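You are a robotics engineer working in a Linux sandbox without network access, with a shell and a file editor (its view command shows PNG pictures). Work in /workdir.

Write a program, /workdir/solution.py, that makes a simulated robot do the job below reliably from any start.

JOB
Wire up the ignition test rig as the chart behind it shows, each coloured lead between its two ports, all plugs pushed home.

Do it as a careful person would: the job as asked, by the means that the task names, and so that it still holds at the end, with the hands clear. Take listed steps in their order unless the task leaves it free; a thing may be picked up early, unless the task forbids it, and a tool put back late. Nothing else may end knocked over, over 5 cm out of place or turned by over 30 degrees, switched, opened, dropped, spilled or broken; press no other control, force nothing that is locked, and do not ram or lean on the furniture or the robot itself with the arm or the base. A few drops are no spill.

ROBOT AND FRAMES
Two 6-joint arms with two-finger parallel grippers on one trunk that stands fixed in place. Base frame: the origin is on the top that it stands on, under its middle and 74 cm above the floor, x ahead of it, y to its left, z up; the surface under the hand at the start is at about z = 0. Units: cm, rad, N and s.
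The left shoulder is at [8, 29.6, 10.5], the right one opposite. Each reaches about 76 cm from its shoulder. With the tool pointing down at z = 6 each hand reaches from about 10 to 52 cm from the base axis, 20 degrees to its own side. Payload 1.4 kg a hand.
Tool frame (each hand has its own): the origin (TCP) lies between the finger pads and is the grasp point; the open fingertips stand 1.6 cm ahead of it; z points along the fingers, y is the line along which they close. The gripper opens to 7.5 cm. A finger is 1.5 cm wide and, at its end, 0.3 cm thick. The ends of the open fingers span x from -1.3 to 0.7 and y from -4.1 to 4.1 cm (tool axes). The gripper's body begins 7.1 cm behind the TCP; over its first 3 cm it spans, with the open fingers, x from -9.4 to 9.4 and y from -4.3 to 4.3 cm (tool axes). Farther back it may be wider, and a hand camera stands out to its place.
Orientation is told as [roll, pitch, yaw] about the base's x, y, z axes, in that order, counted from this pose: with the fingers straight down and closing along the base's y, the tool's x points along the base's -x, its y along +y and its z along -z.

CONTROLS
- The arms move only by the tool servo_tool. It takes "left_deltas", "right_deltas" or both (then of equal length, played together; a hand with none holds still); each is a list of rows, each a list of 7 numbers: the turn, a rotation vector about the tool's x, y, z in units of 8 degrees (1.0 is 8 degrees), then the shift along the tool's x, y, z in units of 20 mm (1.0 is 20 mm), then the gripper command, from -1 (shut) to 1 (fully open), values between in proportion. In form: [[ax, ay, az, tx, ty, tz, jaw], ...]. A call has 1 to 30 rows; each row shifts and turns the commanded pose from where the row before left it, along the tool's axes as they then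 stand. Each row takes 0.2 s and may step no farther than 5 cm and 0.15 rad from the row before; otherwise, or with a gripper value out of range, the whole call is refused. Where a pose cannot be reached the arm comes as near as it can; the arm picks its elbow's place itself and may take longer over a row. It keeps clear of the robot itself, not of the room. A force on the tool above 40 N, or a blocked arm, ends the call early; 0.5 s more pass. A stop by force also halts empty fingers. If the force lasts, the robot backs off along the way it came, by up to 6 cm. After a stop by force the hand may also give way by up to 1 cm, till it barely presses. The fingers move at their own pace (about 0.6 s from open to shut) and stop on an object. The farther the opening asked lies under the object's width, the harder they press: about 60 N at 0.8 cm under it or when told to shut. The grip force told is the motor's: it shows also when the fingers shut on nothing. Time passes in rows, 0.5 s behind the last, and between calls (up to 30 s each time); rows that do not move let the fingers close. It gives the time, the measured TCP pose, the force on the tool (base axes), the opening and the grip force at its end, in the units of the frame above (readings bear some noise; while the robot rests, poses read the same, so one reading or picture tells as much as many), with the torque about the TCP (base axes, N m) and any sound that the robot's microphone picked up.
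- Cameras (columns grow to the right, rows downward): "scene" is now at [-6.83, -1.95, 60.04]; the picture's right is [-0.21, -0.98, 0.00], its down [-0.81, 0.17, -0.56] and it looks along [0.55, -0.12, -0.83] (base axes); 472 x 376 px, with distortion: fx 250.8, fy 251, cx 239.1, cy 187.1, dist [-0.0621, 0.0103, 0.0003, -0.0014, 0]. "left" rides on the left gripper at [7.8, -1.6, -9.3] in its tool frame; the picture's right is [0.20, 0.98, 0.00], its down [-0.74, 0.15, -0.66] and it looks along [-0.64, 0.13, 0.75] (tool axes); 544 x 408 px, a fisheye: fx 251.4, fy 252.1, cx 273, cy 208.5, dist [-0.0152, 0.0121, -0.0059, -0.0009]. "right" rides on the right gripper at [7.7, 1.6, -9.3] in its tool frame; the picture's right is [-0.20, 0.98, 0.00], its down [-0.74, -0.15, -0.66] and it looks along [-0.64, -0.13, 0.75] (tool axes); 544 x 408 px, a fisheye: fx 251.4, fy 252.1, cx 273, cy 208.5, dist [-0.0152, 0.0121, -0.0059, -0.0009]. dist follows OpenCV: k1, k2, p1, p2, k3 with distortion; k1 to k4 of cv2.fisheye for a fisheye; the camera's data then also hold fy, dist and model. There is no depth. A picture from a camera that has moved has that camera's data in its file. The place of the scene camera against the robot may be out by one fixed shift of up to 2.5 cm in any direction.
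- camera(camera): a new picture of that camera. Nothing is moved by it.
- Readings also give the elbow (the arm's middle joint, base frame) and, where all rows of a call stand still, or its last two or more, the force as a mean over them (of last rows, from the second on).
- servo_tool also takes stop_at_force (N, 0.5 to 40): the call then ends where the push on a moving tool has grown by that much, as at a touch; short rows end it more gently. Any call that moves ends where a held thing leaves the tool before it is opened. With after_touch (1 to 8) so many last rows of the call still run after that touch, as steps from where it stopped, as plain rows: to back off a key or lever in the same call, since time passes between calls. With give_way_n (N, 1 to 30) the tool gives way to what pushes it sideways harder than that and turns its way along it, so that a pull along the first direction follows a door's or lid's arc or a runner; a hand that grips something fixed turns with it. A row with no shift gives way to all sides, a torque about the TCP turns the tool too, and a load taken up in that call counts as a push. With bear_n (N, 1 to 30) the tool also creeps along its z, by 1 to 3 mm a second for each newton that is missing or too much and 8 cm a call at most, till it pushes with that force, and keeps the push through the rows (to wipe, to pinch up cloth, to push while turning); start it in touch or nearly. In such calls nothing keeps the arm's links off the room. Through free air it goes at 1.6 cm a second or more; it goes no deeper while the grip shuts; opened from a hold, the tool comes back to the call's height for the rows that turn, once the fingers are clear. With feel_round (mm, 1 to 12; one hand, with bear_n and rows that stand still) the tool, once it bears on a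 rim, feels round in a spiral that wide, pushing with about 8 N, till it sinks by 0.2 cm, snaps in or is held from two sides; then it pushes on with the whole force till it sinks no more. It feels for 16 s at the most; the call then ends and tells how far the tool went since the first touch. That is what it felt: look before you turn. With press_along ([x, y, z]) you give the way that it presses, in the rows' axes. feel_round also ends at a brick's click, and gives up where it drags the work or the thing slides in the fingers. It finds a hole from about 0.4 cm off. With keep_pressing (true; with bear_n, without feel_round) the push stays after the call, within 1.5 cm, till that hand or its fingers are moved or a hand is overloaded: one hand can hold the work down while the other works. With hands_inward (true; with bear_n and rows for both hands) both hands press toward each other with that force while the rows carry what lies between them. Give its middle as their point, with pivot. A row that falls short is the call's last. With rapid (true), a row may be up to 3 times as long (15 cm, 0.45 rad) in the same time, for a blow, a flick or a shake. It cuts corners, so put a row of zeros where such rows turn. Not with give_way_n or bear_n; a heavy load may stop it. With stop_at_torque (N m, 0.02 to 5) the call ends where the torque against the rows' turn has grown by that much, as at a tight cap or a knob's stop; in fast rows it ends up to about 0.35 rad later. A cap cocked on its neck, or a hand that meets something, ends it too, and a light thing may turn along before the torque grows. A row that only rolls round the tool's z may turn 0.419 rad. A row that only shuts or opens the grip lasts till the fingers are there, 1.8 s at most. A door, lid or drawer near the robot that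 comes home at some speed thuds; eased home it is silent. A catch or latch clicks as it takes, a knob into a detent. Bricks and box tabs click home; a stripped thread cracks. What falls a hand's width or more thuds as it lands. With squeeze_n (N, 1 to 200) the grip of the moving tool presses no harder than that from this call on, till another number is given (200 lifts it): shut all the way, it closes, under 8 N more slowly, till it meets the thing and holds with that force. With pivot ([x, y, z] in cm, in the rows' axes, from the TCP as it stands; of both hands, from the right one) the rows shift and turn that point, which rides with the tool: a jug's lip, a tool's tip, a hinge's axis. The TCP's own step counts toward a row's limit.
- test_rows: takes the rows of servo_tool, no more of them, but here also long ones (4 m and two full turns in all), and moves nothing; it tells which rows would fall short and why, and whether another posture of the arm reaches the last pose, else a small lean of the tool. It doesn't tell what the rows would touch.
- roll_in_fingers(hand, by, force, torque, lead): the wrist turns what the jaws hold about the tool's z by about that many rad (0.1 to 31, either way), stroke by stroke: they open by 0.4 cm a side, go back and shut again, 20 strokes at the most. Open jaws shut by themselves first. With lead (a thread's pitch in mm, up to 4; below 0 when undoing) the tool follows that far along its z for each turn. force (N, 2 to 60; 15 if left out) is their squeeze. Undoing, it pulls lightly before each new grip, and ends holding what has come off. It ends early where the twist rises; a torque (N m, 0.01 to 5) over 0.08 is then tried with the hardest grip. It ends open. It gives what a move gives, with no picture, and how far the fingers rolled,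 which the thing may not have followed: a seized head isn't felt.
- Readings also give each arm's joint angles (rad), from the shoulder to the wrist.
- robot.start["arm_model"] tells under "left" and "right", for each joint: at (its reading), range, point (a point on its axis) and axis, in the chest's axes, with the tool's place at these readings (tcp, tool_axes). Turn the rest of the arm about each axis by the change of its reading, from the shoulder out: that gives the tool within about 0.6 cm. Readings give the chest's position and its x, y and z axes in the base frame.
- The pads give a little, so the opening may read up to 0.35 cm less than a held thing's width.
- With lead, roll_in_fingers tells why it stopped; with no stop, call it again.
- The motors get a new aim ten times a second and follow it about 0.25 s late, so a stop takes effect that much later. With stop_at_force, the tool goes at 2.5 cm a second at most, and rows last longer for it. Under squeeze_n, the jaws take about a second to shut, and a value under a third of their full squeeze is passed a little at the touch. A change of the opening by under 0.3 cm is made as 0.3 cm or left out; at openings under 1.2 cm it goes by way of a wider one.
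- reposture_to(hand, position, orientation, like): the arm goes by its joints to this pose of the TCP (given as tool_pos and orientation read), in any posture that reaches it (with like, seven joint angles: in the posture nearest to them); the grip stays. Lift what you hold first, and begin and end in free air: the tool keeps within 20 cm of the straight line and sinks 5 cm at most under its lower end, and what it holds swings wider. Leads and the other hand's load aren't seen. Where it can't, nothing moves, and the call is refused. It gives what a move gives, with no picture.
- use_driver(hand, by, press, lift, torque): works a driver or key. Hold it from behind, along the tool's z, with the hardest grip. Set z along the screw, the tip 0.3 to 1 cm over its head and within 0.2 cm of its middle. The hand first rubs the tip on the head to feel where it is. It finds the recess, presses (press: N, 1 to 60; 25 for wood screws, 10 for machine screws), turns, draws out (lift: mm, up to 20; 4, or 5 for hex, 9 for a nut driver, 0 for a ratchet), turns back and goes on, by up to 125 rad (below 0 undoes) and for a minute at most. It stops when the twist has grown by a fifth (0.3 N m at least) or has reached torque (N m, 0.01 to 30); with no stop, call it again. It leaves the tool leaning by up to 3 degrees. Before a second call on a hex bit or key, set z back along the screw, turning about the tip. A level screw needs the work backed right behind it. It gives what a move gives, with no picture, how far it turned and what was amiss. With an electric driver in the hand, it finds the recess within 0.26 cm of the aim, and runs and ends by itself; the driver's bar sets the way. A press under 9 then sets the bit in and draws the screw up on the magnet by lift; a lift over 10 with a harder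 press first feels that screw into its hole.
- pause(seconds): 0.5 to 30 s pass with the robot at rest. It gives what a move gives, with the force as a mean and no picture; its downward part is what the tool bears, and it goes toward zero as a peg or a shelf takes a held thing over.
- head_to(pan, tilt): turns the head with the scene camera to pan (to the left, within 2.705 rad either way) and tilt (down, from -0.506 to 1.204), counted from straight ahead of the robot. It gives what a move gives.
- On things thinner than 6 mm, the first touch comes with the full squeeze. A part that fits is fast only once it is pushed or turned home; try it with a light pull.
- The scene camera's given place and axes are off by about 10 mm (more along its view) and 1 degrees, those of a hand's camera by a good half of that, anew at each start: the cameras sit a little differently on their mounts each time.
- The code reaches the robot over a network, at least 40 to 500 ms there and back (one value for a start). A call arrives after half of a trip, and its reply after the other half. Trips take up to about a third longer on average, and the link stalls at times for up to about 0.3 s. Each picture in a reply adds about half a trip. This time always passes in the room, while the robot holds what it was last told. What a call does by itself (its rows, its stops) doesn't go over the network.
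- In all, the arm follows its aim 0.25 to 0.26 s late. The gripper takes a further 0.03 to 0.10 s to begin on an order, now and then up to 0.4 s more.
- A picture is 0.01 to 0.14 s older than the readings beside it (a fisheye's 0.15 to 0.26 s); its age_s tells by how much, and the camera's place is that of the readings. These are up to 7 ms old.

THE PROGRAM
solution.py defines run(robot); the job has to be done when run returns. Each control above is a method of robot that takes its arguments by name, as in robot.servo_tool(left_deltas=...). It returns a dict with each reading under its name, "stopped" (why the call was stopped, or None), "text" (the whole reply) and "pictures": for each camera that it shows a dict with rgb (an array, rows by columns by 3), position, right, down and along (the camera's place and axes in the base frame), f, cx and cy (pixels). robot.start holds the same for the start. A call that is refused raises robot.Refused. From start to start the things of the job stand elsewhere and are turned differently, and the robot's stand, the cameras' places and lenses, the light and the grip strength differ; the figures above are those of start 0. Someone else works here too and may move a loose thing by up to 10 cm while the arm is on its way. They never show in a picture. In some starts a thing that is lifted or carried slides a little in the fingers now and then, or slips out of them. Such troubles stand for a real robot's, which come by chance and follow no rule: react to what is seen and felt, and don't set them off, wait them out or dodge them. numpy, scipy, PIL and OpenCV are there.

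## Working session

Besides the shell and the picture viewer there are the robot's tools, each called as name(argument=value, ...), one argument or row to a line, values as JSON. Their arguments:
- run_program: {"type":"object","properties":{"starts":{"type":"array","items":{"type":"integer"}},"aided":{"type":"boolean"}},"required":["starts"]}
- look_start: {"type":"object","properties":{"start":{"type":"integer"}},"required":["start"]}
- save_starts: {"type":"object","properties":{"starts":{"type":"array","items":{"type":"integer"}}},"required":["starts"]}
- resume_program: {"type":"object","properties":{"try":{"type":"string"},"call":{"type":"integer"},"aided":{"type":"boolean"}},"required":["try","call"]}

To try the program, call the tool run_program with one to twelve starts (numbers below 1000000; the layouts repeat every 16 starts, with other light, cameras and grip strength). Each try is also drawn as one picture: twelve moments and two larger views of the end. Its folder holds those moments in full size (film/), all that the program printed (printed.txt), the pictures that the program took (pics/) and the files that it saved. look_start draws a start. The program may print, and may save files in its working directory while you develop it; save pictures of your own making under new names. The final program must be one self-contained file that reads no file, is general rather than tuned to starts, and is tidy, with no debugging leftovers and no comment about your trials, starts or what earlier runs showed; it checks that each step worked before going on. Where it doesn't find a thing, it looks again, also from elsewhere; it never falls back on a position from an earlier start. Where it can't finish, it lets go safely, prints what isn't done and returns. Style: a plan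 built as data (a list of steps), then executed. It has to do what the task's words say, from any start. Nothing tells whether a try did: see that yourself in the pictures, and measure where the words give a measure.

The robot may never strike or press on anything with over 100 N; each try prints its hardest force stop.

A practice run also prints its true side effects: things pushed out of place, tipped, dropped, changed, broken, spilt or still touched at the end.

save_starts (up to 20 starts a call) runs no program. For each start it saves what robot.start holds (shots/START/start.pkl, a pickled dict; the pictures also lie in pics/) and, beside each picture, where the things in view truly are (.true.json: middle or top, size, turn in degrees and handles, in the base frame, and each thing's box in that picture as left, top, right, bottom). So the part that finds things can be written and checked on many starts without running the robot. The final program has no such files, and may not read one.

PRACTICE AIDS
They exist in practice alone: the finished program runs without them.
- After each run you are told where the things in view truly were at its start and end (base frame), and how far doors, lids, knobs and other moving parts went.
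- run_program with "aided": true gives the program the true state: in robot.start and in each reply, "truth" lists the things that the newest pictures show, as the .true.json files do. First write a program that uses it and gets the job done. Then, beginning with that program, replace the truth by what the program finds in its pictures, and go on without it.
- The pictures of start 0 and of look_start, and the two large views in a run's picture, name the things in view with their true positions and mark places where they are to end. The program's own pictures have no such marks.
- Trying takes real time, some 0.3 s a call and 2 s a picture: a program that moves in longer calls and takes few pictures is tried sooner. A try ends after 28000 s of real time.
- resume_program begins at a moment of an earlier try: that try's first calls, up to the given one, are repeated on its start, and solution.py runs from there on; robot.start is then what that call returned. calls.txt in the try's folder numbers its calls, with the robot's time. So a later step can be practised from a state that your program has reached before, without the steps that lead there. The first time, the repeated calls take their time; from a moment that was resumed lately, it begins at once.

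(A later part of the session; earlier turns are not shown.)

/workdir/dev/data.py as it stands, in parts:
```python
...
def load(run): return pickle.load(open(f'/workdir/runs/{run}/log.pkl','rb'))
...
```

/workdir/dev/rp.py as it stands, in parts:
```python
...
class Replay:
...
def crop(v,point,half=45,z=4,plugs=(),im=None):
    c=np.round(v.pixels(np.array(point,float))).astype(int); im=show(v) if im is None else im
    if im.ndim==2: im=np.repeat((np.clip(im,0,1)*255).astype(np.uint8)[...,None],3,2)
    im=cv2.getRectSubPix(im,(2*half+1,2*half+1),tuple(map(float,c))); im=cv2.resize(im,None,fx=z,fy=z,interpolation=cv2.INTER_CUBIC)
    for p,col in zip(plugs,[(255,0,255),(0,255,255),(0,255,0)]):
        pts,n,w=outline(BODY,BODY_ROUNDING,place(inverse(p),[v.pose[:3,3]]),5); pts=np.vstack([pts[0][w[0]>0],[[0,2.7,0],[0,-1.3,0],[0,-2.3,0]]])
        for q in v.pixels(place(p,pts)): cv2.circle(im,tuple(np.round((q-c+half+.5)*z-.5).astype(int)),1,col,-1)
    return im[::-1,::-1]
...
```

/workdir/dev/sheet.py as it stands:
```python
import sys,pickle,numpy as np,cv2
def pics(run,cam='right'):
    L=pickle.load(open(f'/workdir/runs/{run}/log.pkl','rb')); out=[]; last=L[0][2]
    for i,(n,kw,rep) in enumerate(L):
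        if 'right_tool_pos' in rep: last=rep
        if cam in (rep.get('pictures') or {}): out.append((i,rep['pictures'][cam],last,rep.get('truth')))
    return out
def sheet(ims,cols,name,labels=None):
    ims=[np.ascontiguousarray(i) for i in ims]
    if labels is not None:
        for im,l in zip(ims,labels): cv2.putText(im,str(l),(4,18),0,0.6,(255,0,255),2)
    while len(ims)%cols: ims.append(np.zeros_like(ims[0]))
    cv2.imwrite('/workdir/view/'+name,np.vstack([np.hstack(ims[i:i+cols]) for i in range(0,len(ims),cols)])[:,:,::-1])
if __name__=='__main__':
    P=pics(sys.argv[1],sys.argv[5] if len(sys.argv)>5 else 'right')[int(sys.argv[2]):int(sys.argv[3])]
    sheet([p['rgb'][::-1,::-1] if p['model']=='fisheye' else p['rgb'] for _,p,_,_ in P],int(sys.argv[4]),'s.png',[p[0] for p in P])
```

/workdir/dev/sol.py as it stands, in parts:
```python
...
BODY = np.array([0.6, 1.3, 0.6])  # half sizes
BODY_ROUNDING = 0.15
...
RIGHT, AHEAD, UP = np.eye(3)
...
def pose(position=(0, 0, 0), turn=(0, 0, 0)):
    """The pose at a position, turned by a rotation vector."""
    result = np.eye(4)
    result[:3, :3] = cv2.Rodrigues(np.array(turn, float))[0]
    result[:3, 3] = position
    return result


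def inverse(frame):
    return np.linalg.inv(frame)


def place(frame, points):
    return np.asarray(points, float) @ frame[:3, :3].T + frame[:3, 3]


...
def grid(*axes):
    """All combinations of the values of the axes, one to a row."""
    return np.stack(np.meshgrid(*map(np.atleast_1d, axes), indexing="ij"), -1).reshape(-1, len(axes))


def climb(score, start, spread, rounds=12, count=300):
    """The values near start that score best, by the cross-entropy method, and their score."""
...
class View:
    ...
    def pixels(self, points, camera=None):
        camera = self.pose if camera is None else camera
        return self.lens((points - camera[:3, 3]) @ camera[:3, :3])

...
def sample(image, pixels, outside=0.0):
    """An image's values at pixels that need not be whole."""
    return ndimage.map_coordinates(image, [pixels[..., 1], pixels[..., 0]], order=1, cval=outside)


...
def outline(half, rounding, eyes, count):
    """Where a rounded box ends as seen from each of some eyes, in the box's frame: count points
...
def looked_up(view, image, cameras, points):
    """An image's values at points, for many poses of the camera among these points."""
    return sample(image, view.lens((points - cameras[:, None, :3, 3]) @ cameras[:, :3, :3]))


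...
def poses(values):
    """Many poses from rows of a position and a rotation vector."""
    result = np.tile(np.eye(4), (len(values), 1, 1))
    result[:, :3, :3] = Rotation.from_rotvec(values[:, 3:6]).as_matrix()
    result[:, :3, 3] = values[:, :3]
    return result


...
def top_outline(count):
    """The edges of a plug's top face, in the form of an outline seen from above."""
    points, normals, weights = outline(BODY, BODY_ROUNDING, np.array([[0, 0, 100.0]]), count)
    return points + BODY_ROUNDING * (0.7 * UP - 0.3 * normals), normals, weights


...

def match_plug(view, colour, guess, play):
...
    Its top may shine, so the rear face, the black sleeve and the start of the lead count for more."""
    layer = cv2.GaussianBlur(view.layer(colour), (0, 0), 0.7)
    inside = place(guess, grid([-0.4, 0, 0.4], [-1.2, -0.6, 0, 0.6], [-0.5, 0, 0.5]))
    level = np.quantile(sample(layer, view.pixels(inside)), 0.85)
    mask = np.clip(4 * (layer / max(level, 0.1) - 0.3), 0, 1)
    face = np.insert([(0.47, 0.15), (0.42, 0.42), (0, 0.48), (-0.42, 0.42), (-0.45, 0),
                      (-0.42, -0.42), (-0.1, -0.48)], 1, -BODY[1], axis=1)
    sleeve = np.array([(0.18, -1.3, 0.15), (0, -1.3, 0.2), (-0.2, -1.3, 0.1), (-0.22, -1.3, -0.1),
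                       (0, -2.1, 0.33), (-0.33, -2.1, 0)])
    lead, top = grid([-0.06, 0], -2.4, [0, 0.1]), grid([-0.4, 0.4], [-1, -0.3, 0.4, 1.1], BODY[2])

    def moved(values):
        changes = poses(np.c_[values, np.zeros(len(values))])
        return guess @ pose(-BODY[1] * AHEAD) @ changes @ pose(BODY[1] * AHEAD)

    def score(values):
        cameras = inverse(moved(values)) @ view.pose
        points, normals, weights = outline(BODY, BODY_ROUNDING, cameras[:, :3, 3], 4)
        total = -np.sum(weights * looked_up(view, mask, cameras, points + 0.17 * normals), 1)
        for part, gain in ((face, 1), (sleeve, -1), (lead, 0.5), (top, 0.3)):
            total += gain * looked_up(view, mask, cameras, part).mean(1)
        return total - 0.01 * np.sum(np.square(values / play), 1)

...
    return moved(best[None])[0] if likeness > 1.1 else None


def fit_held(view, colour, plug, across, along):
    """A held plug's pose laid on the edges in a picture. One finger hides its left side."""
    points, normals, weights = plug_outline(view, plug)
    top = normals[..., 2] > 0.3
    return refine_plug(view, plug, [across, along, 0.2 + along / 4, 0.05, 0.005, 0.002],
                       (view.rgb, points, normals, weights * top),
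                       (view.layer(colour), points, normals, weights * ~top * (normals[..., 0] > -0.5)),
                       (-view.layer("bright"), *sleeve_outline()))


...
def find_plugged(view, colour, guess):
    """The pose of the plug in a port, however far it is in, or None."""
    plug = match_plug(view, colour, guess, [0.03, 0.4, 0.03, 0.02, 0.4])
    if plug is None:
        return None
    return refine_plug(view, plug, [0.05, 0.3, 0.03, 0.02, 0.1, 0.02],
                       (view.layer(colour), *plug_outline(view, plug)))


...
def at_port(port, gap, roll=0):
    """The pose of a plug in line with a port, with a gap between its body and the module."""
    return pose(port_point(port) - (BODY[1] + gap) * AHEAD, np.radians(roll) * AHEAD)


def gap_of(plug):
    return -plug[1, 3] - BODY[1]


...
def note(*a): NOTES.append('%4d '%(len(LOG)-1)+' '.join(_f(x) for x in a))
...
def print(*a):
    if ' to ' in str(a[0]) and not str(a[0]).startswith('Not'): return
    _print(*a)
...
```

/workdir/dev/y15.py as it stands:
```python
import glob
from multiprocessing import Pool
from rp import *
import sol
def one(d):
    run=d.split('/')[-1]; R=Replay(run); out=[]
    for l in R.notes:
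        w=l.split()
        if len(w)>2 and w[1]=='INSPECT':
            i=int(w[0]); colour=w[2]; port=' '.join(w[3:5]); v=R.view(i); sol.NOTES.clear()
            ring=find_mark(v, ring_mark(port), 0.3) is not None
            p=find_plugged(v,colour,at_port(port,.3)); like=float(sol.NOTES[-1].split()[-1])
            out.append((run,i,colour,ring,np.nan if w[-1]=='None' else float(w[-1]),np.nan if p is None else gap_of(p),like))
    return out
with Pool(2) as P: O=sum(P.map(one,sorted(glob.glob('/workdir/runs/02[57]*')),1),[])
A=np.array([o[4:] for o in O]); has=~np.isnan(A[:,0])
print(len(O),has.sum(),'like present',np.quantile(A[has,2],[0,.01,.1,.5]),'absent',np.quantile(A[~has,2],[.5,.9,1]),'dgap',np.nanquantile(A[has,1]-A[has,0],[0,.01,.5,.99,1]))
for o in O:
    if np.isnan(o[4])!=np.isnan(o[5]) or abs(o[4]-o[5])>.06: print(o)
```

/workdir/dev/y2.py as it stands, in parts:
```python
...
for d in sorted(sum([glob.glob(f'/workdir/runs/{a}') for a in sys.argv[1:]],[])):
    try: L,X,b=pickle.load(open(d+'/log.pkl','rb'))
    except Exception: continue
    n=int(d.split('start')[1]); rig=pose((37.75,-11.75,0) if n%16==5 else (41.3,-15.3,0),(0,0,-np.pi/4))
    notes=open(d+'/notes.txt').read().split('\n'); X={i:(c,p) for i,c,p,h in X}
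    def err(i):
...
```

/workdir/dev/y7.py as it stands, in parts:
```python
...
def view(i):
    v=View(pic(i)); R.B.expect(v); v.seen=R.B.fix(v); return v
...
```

View /workdir/view/s.png

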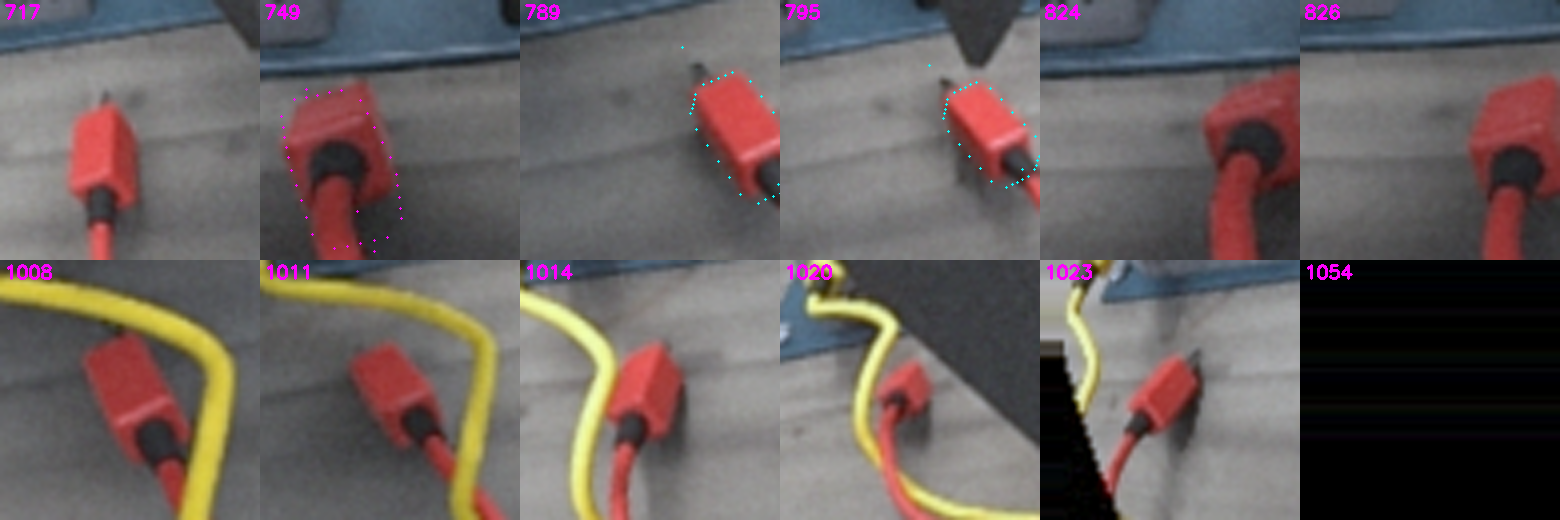

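```bash
cd /workdir; python - <<'E'
p='src/c_plug.py'; s=open(p).read()
a=s.index('def match_plug('); b=s.index('def fit_held(')
s=s[:a]+'''# How a plug looks: the least share of its colour that counts, the least likeness, and parts, each
# of points in its frame and of what it adds to the likeness if they have that colour.
Pattern = namedtuple("Pattern", "share likeness parts")
TOP = top_outline(4)[0][0][top_outline(4)[2][0] > 0]
FROM_ABOVE = Pattern(0.1, 0.2, [(TOP, 1), (grid([-0.12, 0.12], [-1.4, -1.7], 0.15), -0.5)])
FROM_BEHIND = Pattern(0.3, 1.1, [
    (grid([-0.4, 0.4], [-1, -0.3, 0.4, 1.1], BODY[2]), 0.3),  # the top, which may shine
    (np.insert([(0.47, 0.15), (0.42, 0.42), (0, 0.48), (-0.42, 0.42), (-0.45, 0), (-0.42, -0.42),
                (-0.1, -0.48)], 1, -BODY[1], axis=1), 1),  # the rear face
    (np.array([(0.18, -1.3, 0.15), (0, -1.3, 0.2), (-0.2, -1.3, 0.1), (-0.22, -1.3, -0.1),
               (0, -2.1, 0.33), (-0.33, -2.1, 0)]), -1),  # the black sleeve
    (grid([-0.06, 0], -2.4, [0, 0.1]), 0.5)])  # the start of the lead


def match_plug(view, colour, pattern, guess, play):
    """The rough pose of a plug within play of guess (across, along, up, pitch and roll), or None."""
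    layer = cv2.GaussianBlur(view.layer(colour), (0, 0), 0.7)
    inside = place(guess, grid([-0.4, 0, 0.4], [-1.2, -0.6, 0, 0.6], [-0.5, 0, 0.5]))
    level = max(np.quantile(sample(layer, view.pixels(inside)), 0.85), 0.1)
    mask = np.clip(4 * (layer / level - (0.3 if colour == "white" else pattern.share)), 0, 1)

    def moved(values):
        changes = poses(np.c_[values, np.zeros(len(values))])
        return guess @ pose(-BODY[1] * AHEAD) @ changes @ pose(BODY[1] * AHEAD)

    def score(values):
        cameras = inverse(moved(values)) @ view.pose
        points, normals, weights = outline(BODY, BODY_ROUNDING, cameras[:, :3, 3], 4)
        total = -np.sum(weights * looked_up(view, mask, cameras, points + 0.17 * normals), 1)
        for part, gain in pattern.parts:
            total += gain * looked_up(view, mask, cameras, part).mean(1)
        return total - 0.01 * np.sum(np.square(values / play), 1)

    best, likeness = climb(score, np.zeros(5), play, 9, 320)
    note("   match", colour, "level", level, "coarse", best[:3], np.degrees(best[3:]), "like", likeness)  #D
    return moved(best[None])[0] if likeness > pattern.likeness else None


'''+s[b:]
s=s.replace('match_plug(view, colour, guess, play)\n','match_plug(view, colour, FROM_BEHIND, guess, play)\n').replace('match_plug(view, colour, guess, [0.03, 0.4, 0.03, 0.02, 0.4])','match_plug(view, colour, FROM_ABOVE, guess, [0.002, 0.4, 0.03, 0.02, 0.4])')
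s=s.replace('''TOP = top_outline(4)[0][0][top_outline(4)[2][0] > 0]
FROM_ABOVE = Pattern(0.1, 0.2, [(TOP, 1), (grid([-0.12, 0.12], [-1.4, -1.7], 0.15), -0.5)])
''','''FROM_ABOVE = Pattern(0.1, 0.2, [
    (grid([-0.48, 0.48], [-1.18, -0.6, 0, 0.6, 1.18], 0.55), 1),  # the top
    (grid([-0.12, 0.12], [-1.4, -1.7], 0.15), -0.5)])  # the black sleeve
''')
open(p,'w').write(s)
E
cd dev; ./mk.sh; export OMP_NUM_THREADS=1; python y15.py | head -14; cat > y17.py <<'E'
import glob,pickle,re
from sol import *
T=[];F=[]
for d in sorted(glob.glob('/workdir/runs/02[0257]*')):
    L,X,b=pickle.load(open(d+'/log.pkl','rb')); n=int(d.split('start')[1]); rig=pose((37.75,-11.75,0) if n%16==5 else (41.3,-15.3,0),(0,0,-np.pi/4))
    for l in open(d+'/notes.txt'):
        if ' cand ' not in l: continue
        w=re.sub(r'[\[\]]',' ',l).split(); i=int(w[0]); x,y,yaw,like,t1,t2=map(float,w[3:9])
        tr=[place(inverse(rig),t['centre']) for t in L[i][2].get('truth') or [] if t['name']==w[2]+' plug']
        near=any(np.hypot(t[0]-x,t[1]-y)<1.8 and t[2]<2.5 for t in tr); plugged=any(t[2]>2.5 and abs(t[0]-x)<9 for t in tr) and y>-4
        sure=like>.7 and max(t1,t2)>.9 and abs(t1-t2)>.4
        if y<-1 and not sure and abs(t1-t2)>.2: (T if near else F).append((like,plugged,w[2][0],d[-12:],i,x,y))
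for lo,hi in((.7,.75),(.75,.82),(.82,2)): print(lo,hi,'true',sum(lo<t[0]<=hi for t in T),'false',sum(lo<t[0]<=hi and not t[1] for t in F),'plugged',sum(lo<t[0]<=hi and t[1] for t in F))
print([t[2:] for t in F if .75<t[0]<=.82 and not t[1]][:12])
E
python y17.py
```

```text
666 483 like present [0.68 0.78 0.87 0.95] absent [0.   0.01 0.29] dgap [-0.24 -0.13 -0.    0.12  0.21]
('025_start17', 472, 'green', False, -0.05, np.float64(-0.11313351699515839), 0.94)
('025_start21', 176, 'green', False, -0.07, np.float64(0.04369225083911399), 0.8)
('025_start21', 580, 'green', False, -0.03, np.float64(0.08109123636686077), 0.8)
('025_start21', 605, 'green', False, -0.03, np.float64(0.0875520349721075), 0.81)
('025_start24', 192, 'green', False, -0.07, np.float64(-0.17702808659130587), 0.92)
('025_start29', 539, 'green', False, -0.12, np.float64(-0.036498240652728775), 0.84)
('025_start30', 494, 'green', False, -0.08, np.float64(-0.19435141573477632), 0.81)
('025_start31', 234, 'green', False, -0.08, np.float64(-0.20458991816880312), 0.84)
('025_start31', 510, 'green', False, -0.1, np.float64(-0.30721651810991235), 0.95)
('027_start1013', 561, 'green', False, -0.04, np.float64(0.03853867043849912), 0.81)
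('027_start1013', 586, 'green', False, -0.03, np.float64(0.07117631696967841), 0.8)
('027_start37', 183, 'green', False, -0.08, np.float64(0.040643516686531544), 0.75)
('027_start37', 623, 'green', False, -0.04, np.float64(0.17400897357532785), 0.81)
0.7 0.75 true 15 false 1 plugged 24
0.75 0.82 true 19 false 2 plugged 16
0.82 2 true 65 false 2 plugged 0
[('g', 's/020_start9', 248, 30.2, -4.54), ('g', 's/020_start9', 254, 28.03, -2.86)]
```

```bash
cd /workdir/dev; export OMP_NUM_THREADS=1; cat > y18.py <<'E'
from rp import *
import sol,sol_old
ims=[];lab=[]
for run,i in [('025_start21',580),('025_start31',510),('027_start37',623),('025_start24',192),('027_start40',180),('025_start29',539)]:
    R=Replay(run); v=R.view(i); port=[l for l in R.notes if l.startswith('%4d INSPECT'%i)][0].split(); port=' '.join(port[3:5])
    print(run,i,port,[round(gap_of(sol_old.find_plugged(v,'green',at_port(port,g))),2) for g in(.1,.2,.3,.4,.5)],[round(gap_of(find_plugged(v,'green',at_port(port,g))),2) for g in(.1,.2,.3,.4,.5)])
    ims.append(crop(v,at_port(port,0)[:3,3],32,4,[sol_old.find_plugged(v,'green',at_port(port,.3)),find_plugged(v,'green',at_port(port,.3))])); lab.append(run[9:])
sheet(ims,6,'s.png',lab)
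E
python y18.py | sed 's/np.float64//g'
```

```text
025_start21 580 COIL UNIT [(0.11), (0.11), (0.11), (0.11), (0.11)] [(0.11), (0.12), (0.08), (0.12), (0.13)]
025_start31 510 COIL UNIT [(-0.33), (-0.34), (-0.33), (-0.31), (-0.29)] [(-0.31), (-0.31), (-0.31), (-0.31), (-0.31)]
027_start37 623 COIL UNIT [(0.15), (0.15), (0.15), (0.15), (0.15)] [(0.17), (0.17), (0.17), (0.17), (0.18)]
025_start24 192 COIL UNIT [(-0.2), (-0.2), (-0.2), (-0.2), (-0.2)] [(-0.18), (-0.18), (-0.18), (-0.18), (-0.17)]
027_start40 180 COIL UNIT [(-0.34), (-0.34), (-0.34), (-0.34), (-0.33)] [(-0.31), (-0.31), (-0.31), (-0.31), (-0.31)]
025_start29 539 COIL UNIT [(-0.04), (-0.04), (-0.04), (-0.04), (-0.04)] [(-0.07), (-0.04), (-0.04), (-0.04), (-0.04)]
```

View /workdir/view/s.png

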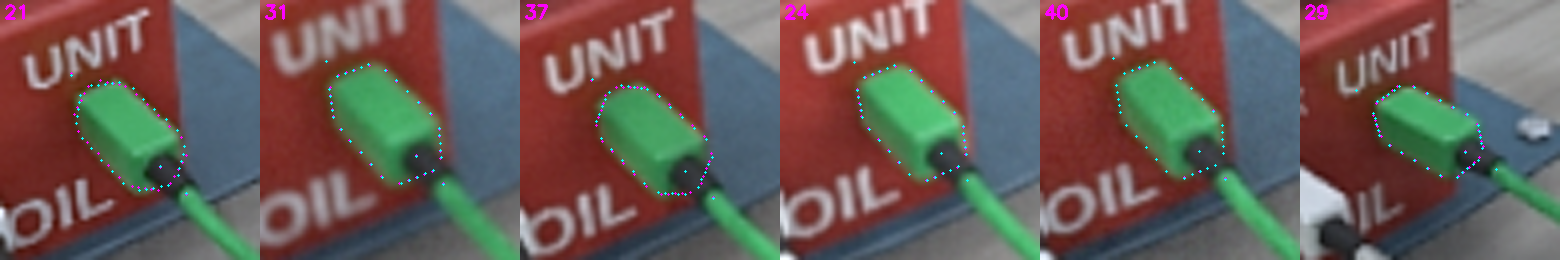

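```bash
cd /workdir; md5sum solution.py /tmp/final_026.py; ls -la src dev | head -120; wc -l src/*.py solution.py
```

```text
c0627eca16a3880aa2e8e5c3fd3acfcc  solution.py
c0627eca16a3880aa2e8e5c3fd3acfcc  /tmp/final_026.py
dev:
total 600
drwxr-xr-x 2 agent agent   4096 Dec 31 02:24 .
drwxr-xr-x 9 agent agent   4096 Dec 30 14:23 ..
-rw-r--r-- 1 agent agent   1290 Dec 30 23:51 al.py
-rw-r--r-- 1 agent agent    587 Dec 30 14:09 allplugs.py
-rw-r--r-- 1 agent agent   4129 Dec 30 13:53 ba.py
-rw-r--r-- 1 agent agent   1457 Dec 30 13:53 ba_003_start0.pkl
-rw-r--r-- 1 agent agent   1674 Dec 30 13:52 cam.py
-rw-r--r-- 1 agent agent   5863 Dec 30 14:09 cases.py
-rw-r--r-- 1 agent agent    922 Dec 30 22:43 cg.py
-rw-r--r-- 1 agent agent    822 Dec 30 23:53 cg2.py
-rw-r--r-- 1 agent agent    762 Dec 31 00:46 cg3.py
-rw-r--r-- 1 agent agent   1411 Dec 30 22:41 cr.py
-rw-r--r-- 1 agent agent    854 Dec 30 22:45 cr2.py
-rw-r--r-- 1 agent agent    441 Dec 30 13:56 crop.py
-rw-r--r-- 1 agent agent    676 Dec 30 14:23 data.py
-rw-r--r-- 1 agent agent   1973 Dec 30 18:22 debug.py
-rw-r--r-- 1 agent agent   1224 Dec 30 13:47 e1.py
-rw-r--r-- 1 agent agent    936 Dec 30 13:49 e2.py
-rw-r--r-- 1 agent agent   1204 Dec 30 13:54 e3.py
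-rw-r--r-- 1 agent agent   1567 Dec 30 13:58 e4.py
-rw-r--r-- 1 agent agent    524 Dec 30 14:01 e5.py
-rw-r--r-- 1 agent agent    398 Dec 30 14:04 e6.py
-rw-r--r-- 1 agent agent    542 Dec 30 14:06 e7.py
-rw-r--r-- 1 agent agent    668 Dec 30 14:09 e8.py
-rw-r--r-- 1 agent agent   1181 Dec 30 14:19 e9.py
-rw-r--r-- 1 agent agent   5469 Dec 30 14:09 explib.py
-rw-r--r-- 1 agent agent   1029 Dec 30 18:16 h1.py
-rw-r--r-- 1 agent agent    995 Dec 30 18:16 h2.py
-rw-r--r-- 1 agent agent    764 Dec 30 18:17 h3.py
-rw-r--r-- 1 agent agent    746 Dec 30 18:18 h4.py
-rw-r--r-- 1 agent agent    351 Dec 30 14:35 l1.py
-rw-r--r-- 1 agent agent    885 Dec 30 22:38 lay.py
-rwxr-xr-x 1 agent agent    274 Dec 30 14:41 mk.sh
-rw-r--r-- 1 agent agent    967 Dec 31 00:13 mkres.py
-rw-r--r-- 1 agent agent   1757 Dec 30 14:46 rp.py
-rw-r--r-- 1 agent agent    985 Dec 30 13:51 sheet.py
-rw-r--r-- 1 agent agent   1681 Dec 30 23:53 sm.py
-rw-r--r-- 1 agent agent  71888 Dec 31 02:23 sol.py
-rw-r--r-- 1 agent agent  70088 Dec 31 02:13 sol_old.py
-rw-r--r-- 1 agent agent   1515 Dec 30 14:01 start0.py
-rw-r--r-- 1 agent agent    721 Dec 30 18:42 t1.py
-rw-r--r-- 1 agent agent    329 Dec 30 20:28 t2.py
-rw-r--r-- 1 agent agent    336 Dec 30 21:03 t3.py
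-rw-r--r-- 1 agent agent   1178 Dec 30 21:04 t4.py
-rw-r--r-- 1 agent agent   1320 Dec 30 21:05 t5.py
-rw-r--r-- 1 agent agent    959 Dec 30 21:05 t6.py
-rw-r--r-- 1 agent agent   1108 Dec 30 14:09 t7.py
-rw-r--r-- 1 agent agent    871 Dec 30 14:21 t8.py
-rw-r--r-- 1 agent agent    363 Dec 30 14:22 t9.py
-rw-r--r-- 1 agent agent    645 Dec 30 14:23 v1.py
-rw-r--r-- 1 agent agent   1260 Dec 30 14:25 v2.py
-rw-r--r-- 1 agent agent   2070 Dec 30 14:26 v3.py
-rw-r--r-- 1 agent agent   1885 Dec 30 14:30 v4.py
-rw-r--r-- 1 agent agent   1944 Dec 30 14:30 v5.py
-rw-r--r-- 1 agent agent   3479 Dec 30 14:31 v6.py
-rw-r--r-- 1 agent agent    467 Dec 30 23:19 w1.py
-rw-r--r-- 1 agent agent    935 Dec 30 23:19 w2.py
-rw-r--r-- 1 agent agent   1024 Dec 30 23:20 w3.py
-rw-r--r-- 1 agent agent     65 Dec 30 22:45 x1.py
-rw-r--r-- 1 agent agent   1639 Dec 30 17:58 x2.py
-rw-r--r-- 1 agent agent   1388 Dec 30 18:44 x3.py
-rw-r--r-- 1 agent agent    390 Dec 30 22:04 x4.py
-rw-r--r-- 1 agent agent   1165 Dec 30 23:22 x5.py
-rw-r--r-- 1 agent agent 119305 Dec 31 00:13 x6.py
-rw-r--r-- 1 agent agent    294 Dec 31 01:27 y1.py
-rw-r--r-- 1 agent agent   1328 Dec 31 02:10 y10.py
-rw-r--r-- 1 agent agent   1906 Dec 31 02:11 y11.py
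-rw-r--r-- 1 agent agent   1425 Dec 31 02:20 y12.py
-rw-r--r-- 1 agent agent   2722 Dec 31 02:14 y13.py
-rw-r--r-- 1 agent agent    909 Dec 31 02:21 y14.py
-rw-r--r-- 1 agent agent   1002 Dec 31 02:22 y15.py
-rw-r--r-- 1 agent agent    381 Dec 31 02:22 y16.py
-rw-r--r-- 1 agent agent   1078 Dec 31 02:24 y17.py
-rw-r--r-- 1 agent agent    701 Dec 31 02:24 y18.py
-rw-r--r-- 1 agent agent   2075 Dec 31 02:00 y2.py
-rw-r--r-- 1 agent agent   1326 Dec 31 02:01 y3.py
-rw-r--r-- 1 agent agent   1227 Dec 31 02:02 y4.py
-rw-r--r-- 1 agent agent    815 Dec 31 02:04 y5.py
-rw-r--r-- 1 agent agent   1563 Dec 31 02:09 y6.py
-rw-r--r-- 1 agent agent   1539 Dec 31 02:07 y7.py
-rw-r--r-- 1 agent agent    618 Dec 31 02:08 y8.py
-rw-r--r-- 1 agent agent   2938 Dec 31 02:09 y9.py
-rw-r--r-- 1 agent agent    814 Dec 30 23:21 z1.py
-rw-r--r-- 1 agent agent    543 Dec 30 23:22 z2.py

src:
total 88
drwxr-xr-x 2 agent agent  4096 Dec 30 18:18 .
drwxr-xr-x 9 agent agent  4096 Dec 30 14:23 ..
-rw-r--r-- 1 agent agent  7164 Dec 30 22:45 a_head.py
-rw-r--r-- 1 agent agent  9632 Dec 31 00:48 b_view.py
-rw-r--r-- 1 agent agent 16805 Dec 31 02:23 c_plug.py
-rw-r--r-- 1 agent agent  4054 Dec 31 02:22 d_bear.py
-rw-r--r-- 1 agent agent 10589 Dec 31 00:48 e_hand.py
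-rw-r--r-- 1 agent agent 21671 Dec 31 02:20 f_job.py
   175 src/a_head.py
   203 src/b_view.py
   333 src/c_plug.py
    84 src/d_bear.py
   213 src/e_hand.py
   449 src/f_job.py
  1393 solution.py
  2850 total
```

```bash
cd /workdir; diff -r /tmp/src_026 src | head -400; cat dev/mk.sh
```

```text
diff -r /tmp/src_026/c_plug.py src/c_plug.py
230,237c230,250
< def match_plug(view, colour, guess, play):
<     """The rough pose of a plug within play of guess (along, up, pitch and roll), or None."""
<     layer = view.layer(colour)
<     inside = place(guess, grid([-0.4, 0, 0.4], [-1.2, -0.6, 0, 0.6], [0, 0.5]))
<     level = np.quantile(sample(layer, view.pixels(inside)), 0.85)
<     least = 0.3 if colour == "white" else 0.1
<     mask = np.clip(5 * (cv2.GaussianBlur(layer, (0, 0), 0.7) / max(level, 0.1) - least), 0, 1)
<     sleeve = grid([-0.12, 0.12], [-1.4, -1.7], 0.15)
---
> # How a plug looks: the least share of its colour that counts, the least likeness, and parts, each
> # of points in its frame and of what it adds to the likeness if they have that colour.
> Pattern = namedtuple("Pattern", "share likeness parts")
> FROM_ABOVE = Pattern(0.1, 0.2, [
>     (grid([-0.48, 0.48], [-1.18, -0.6, 0, 0.6, 1.18], 0.55), 1),  # the top
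>     (grid([-0.12, 0.12], [-1.4, -1.7], 0.15), -0.5)])  # the black sleeve
> FROM_BEHIND = Pattern(0.3, 1.1, [
>     (grid([-0.4, 0.4], [-1, -0.3, 0.4, 1.1], BODY[2]), 0.3),  # the top, which may shine
>     (np.insert([(0.47, 0.15), (0.42, 0.42), (0, 0.48), (-0.42, 0.42), (-0.45, 0), (-0.42, -0.42),
>                 (-0.1, -0.48)], 1, -BODY[1], axis=1), 1),  # the rear face
>     (np.array([(0.18, -1.3, 0.15), (0, -1.3, 0.2), (-0.2, -1.3, 0.1), (-0.22, -1.3, -0.1),
>                (0, -2.1, 0.33), (-0.33, -2.1, 0)]), -1),  # the black sleeve
>     (grid([-0.06, 0], -2.4, [0, 0.1]), 0.5)])  # the start of the lead
> 
> 
> def match_plug(view, colour, pattern, guess, play):
>     """The rough pose of a plug within play of guess (across, along, up, pitch and roll), or None."""
>     layer = cv2.GaussianBlur(view.layer(colour), (0, 0), 0.7)
>     inside = place(guess, grid([-0.4, 0, 0.4], [-1.2, -0.6, 0, 0.6], [-0.5, 0, 0.5]))
>     level = max(np.quantile(sample(layer, view.pixels(inside)), 0.85), 0.1)
>     mask = np.clip(4 * (layer / level - (0.3 if colour == "white" else pattern.share)), 0, 1)
240,242c253,254
<         full = np.zeros((len(values), 6))
<         full[:, 1:5] = values
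<         return guess @ poses(full)
---
>         changes = poses(np.c_[values, np.zeros(len(values))])
>         return guess @ pose(-BODY[1] * AHEAD) @ changes @ pose(BODY[1] * AHEAD)
245,252c257,266
<         plugs = moved(values)
<         dark = 1 - looked_up(view, mask, inverse(plugs) @ view.pose, sleeve).mean(1)
<         return (plug_likeness(view, mask, plugs, 0.17) + 0.5 * dark
<                 - 0.01 * np.sum(np.square(values / play), 1))
< 
<     best, likeness = climb(score, np.zeros(4), play, 8, 200)
<     note("   match", colour, "level", level, "coarse", best[:2], np.degrees(best[2:]), "like", likeness)  #D
<     return moved(best[None])[0] if likeness > 0.7 else None
---
>         cameras = inverse(moved(values)) @ view.pose
>         points, normals, weights = outline(BODY, BODY_ROUNDING, cameras[:, :3, 3], 4)
>         total = -np.sum(weights * looked_up(view, mask, cameras, points + 0.17 * normals), 1)
>         for part, gain in pattern.parts:
>             total += gain * looked_up(view, mask, cameras, part).mean(1)
>         return total - 0.01 * np.sum(np.square(values / play), 1)
> 
>     best, likeness = climb(score, np.zeros(5), play, 9, 320)
>     note("   match", colour, "level", level, "coarse", best[:3], np.degrees(best[3:]), "like", likeness)  #D
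>     return moved(best[None])[0] if likeness > pattern.likeness else None
255,259c269,270
< def find_held(view, colour, guess):
<     """The pose of the plug between the fingers, or None. One finger hides its left side."""
<     plug = match_plug(view, colour, guess, [0.03, 0.2, 0.08, 0.002])
<     if plug is None:
<         return None
---
> def fit_held(view, colour, plug, across, along):
>     """A held plug's pose laid on the edges in a picture. One finger hides its left side."""
262c273
<     return refine_plug(view, plug, [0.03, 0.12, 0.2, 0.05, 0.005, 0.002],
---
>     return refine_plug(view, plug, [across, along, 0.2 + along / 4, 0.05, 0.005, 0.002],
267a279,294
> def find_held(view, colour, guess):
>     """The pose of the plug between the fingers, or None."""
>     for play in ([0.01, 0.03, 0.2, 0.08, 0.002], [0.1, 0.5, 0.4, 0.25, 0.002]):
>         plug = match_plug(view, colour, FROM_BEHIND, guess, play)
>         if plug is not None:
>             return fit_held(view, colour, plug, 0.03, 0.12)
>     return None
> 
> 
> def check_depth(view, colour, plug):
>     """A held plug's pose, put right if its size in the picture shows it much nearer or farther."""
>     free = fit_held(view, colour, fit_held(view, colour, plug, 0.1, 1.5), 0.1, 1.5)
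>     note("   depth", (inverse(plug) @ free)[1, 3])  #D
>     return free if apart(free, plug) > 0.5 else plug
> 
> 
270c297
<     plug = match_plug(view, colour, guess, [0.4, 0.03, 0.02, 0.4])
---
>     plug = match_plug(view, colour, FROM_ABOVE, guess, [0.002, 0.4, 0.03, 0.02, 0.4])
diff -r /tmp/src_026/d_bear.py src/d_bear.py
51c51
<         while seen:
---
>         while len(seen) > 1:
63c63
<                 break
---
>                 return seen
65c65
<         return seen
---
>         return []
diff -r /tmp/src_026/f_job.py src/f_job.py
295c295
<             self.held = inverse(hand) @ plug
---
>             self.held = inverse(hand) @ check_depth(view, colour, plug)
#!/bin/bash
# mk.sh [dev|final] [extra file]
cd /workdir/src; cat [a-z]_*.py ../dev/debug.py $2 > /workdir/dev/sol.py
if [ "$1" = dev ]; then cp /workdir/dev/sol.py /workdir/solution.py; fi
if [ "$1" = final ]; then cat [a-z]_*.py | grep -v '#D$' > /workdir/solution.py; fi
```

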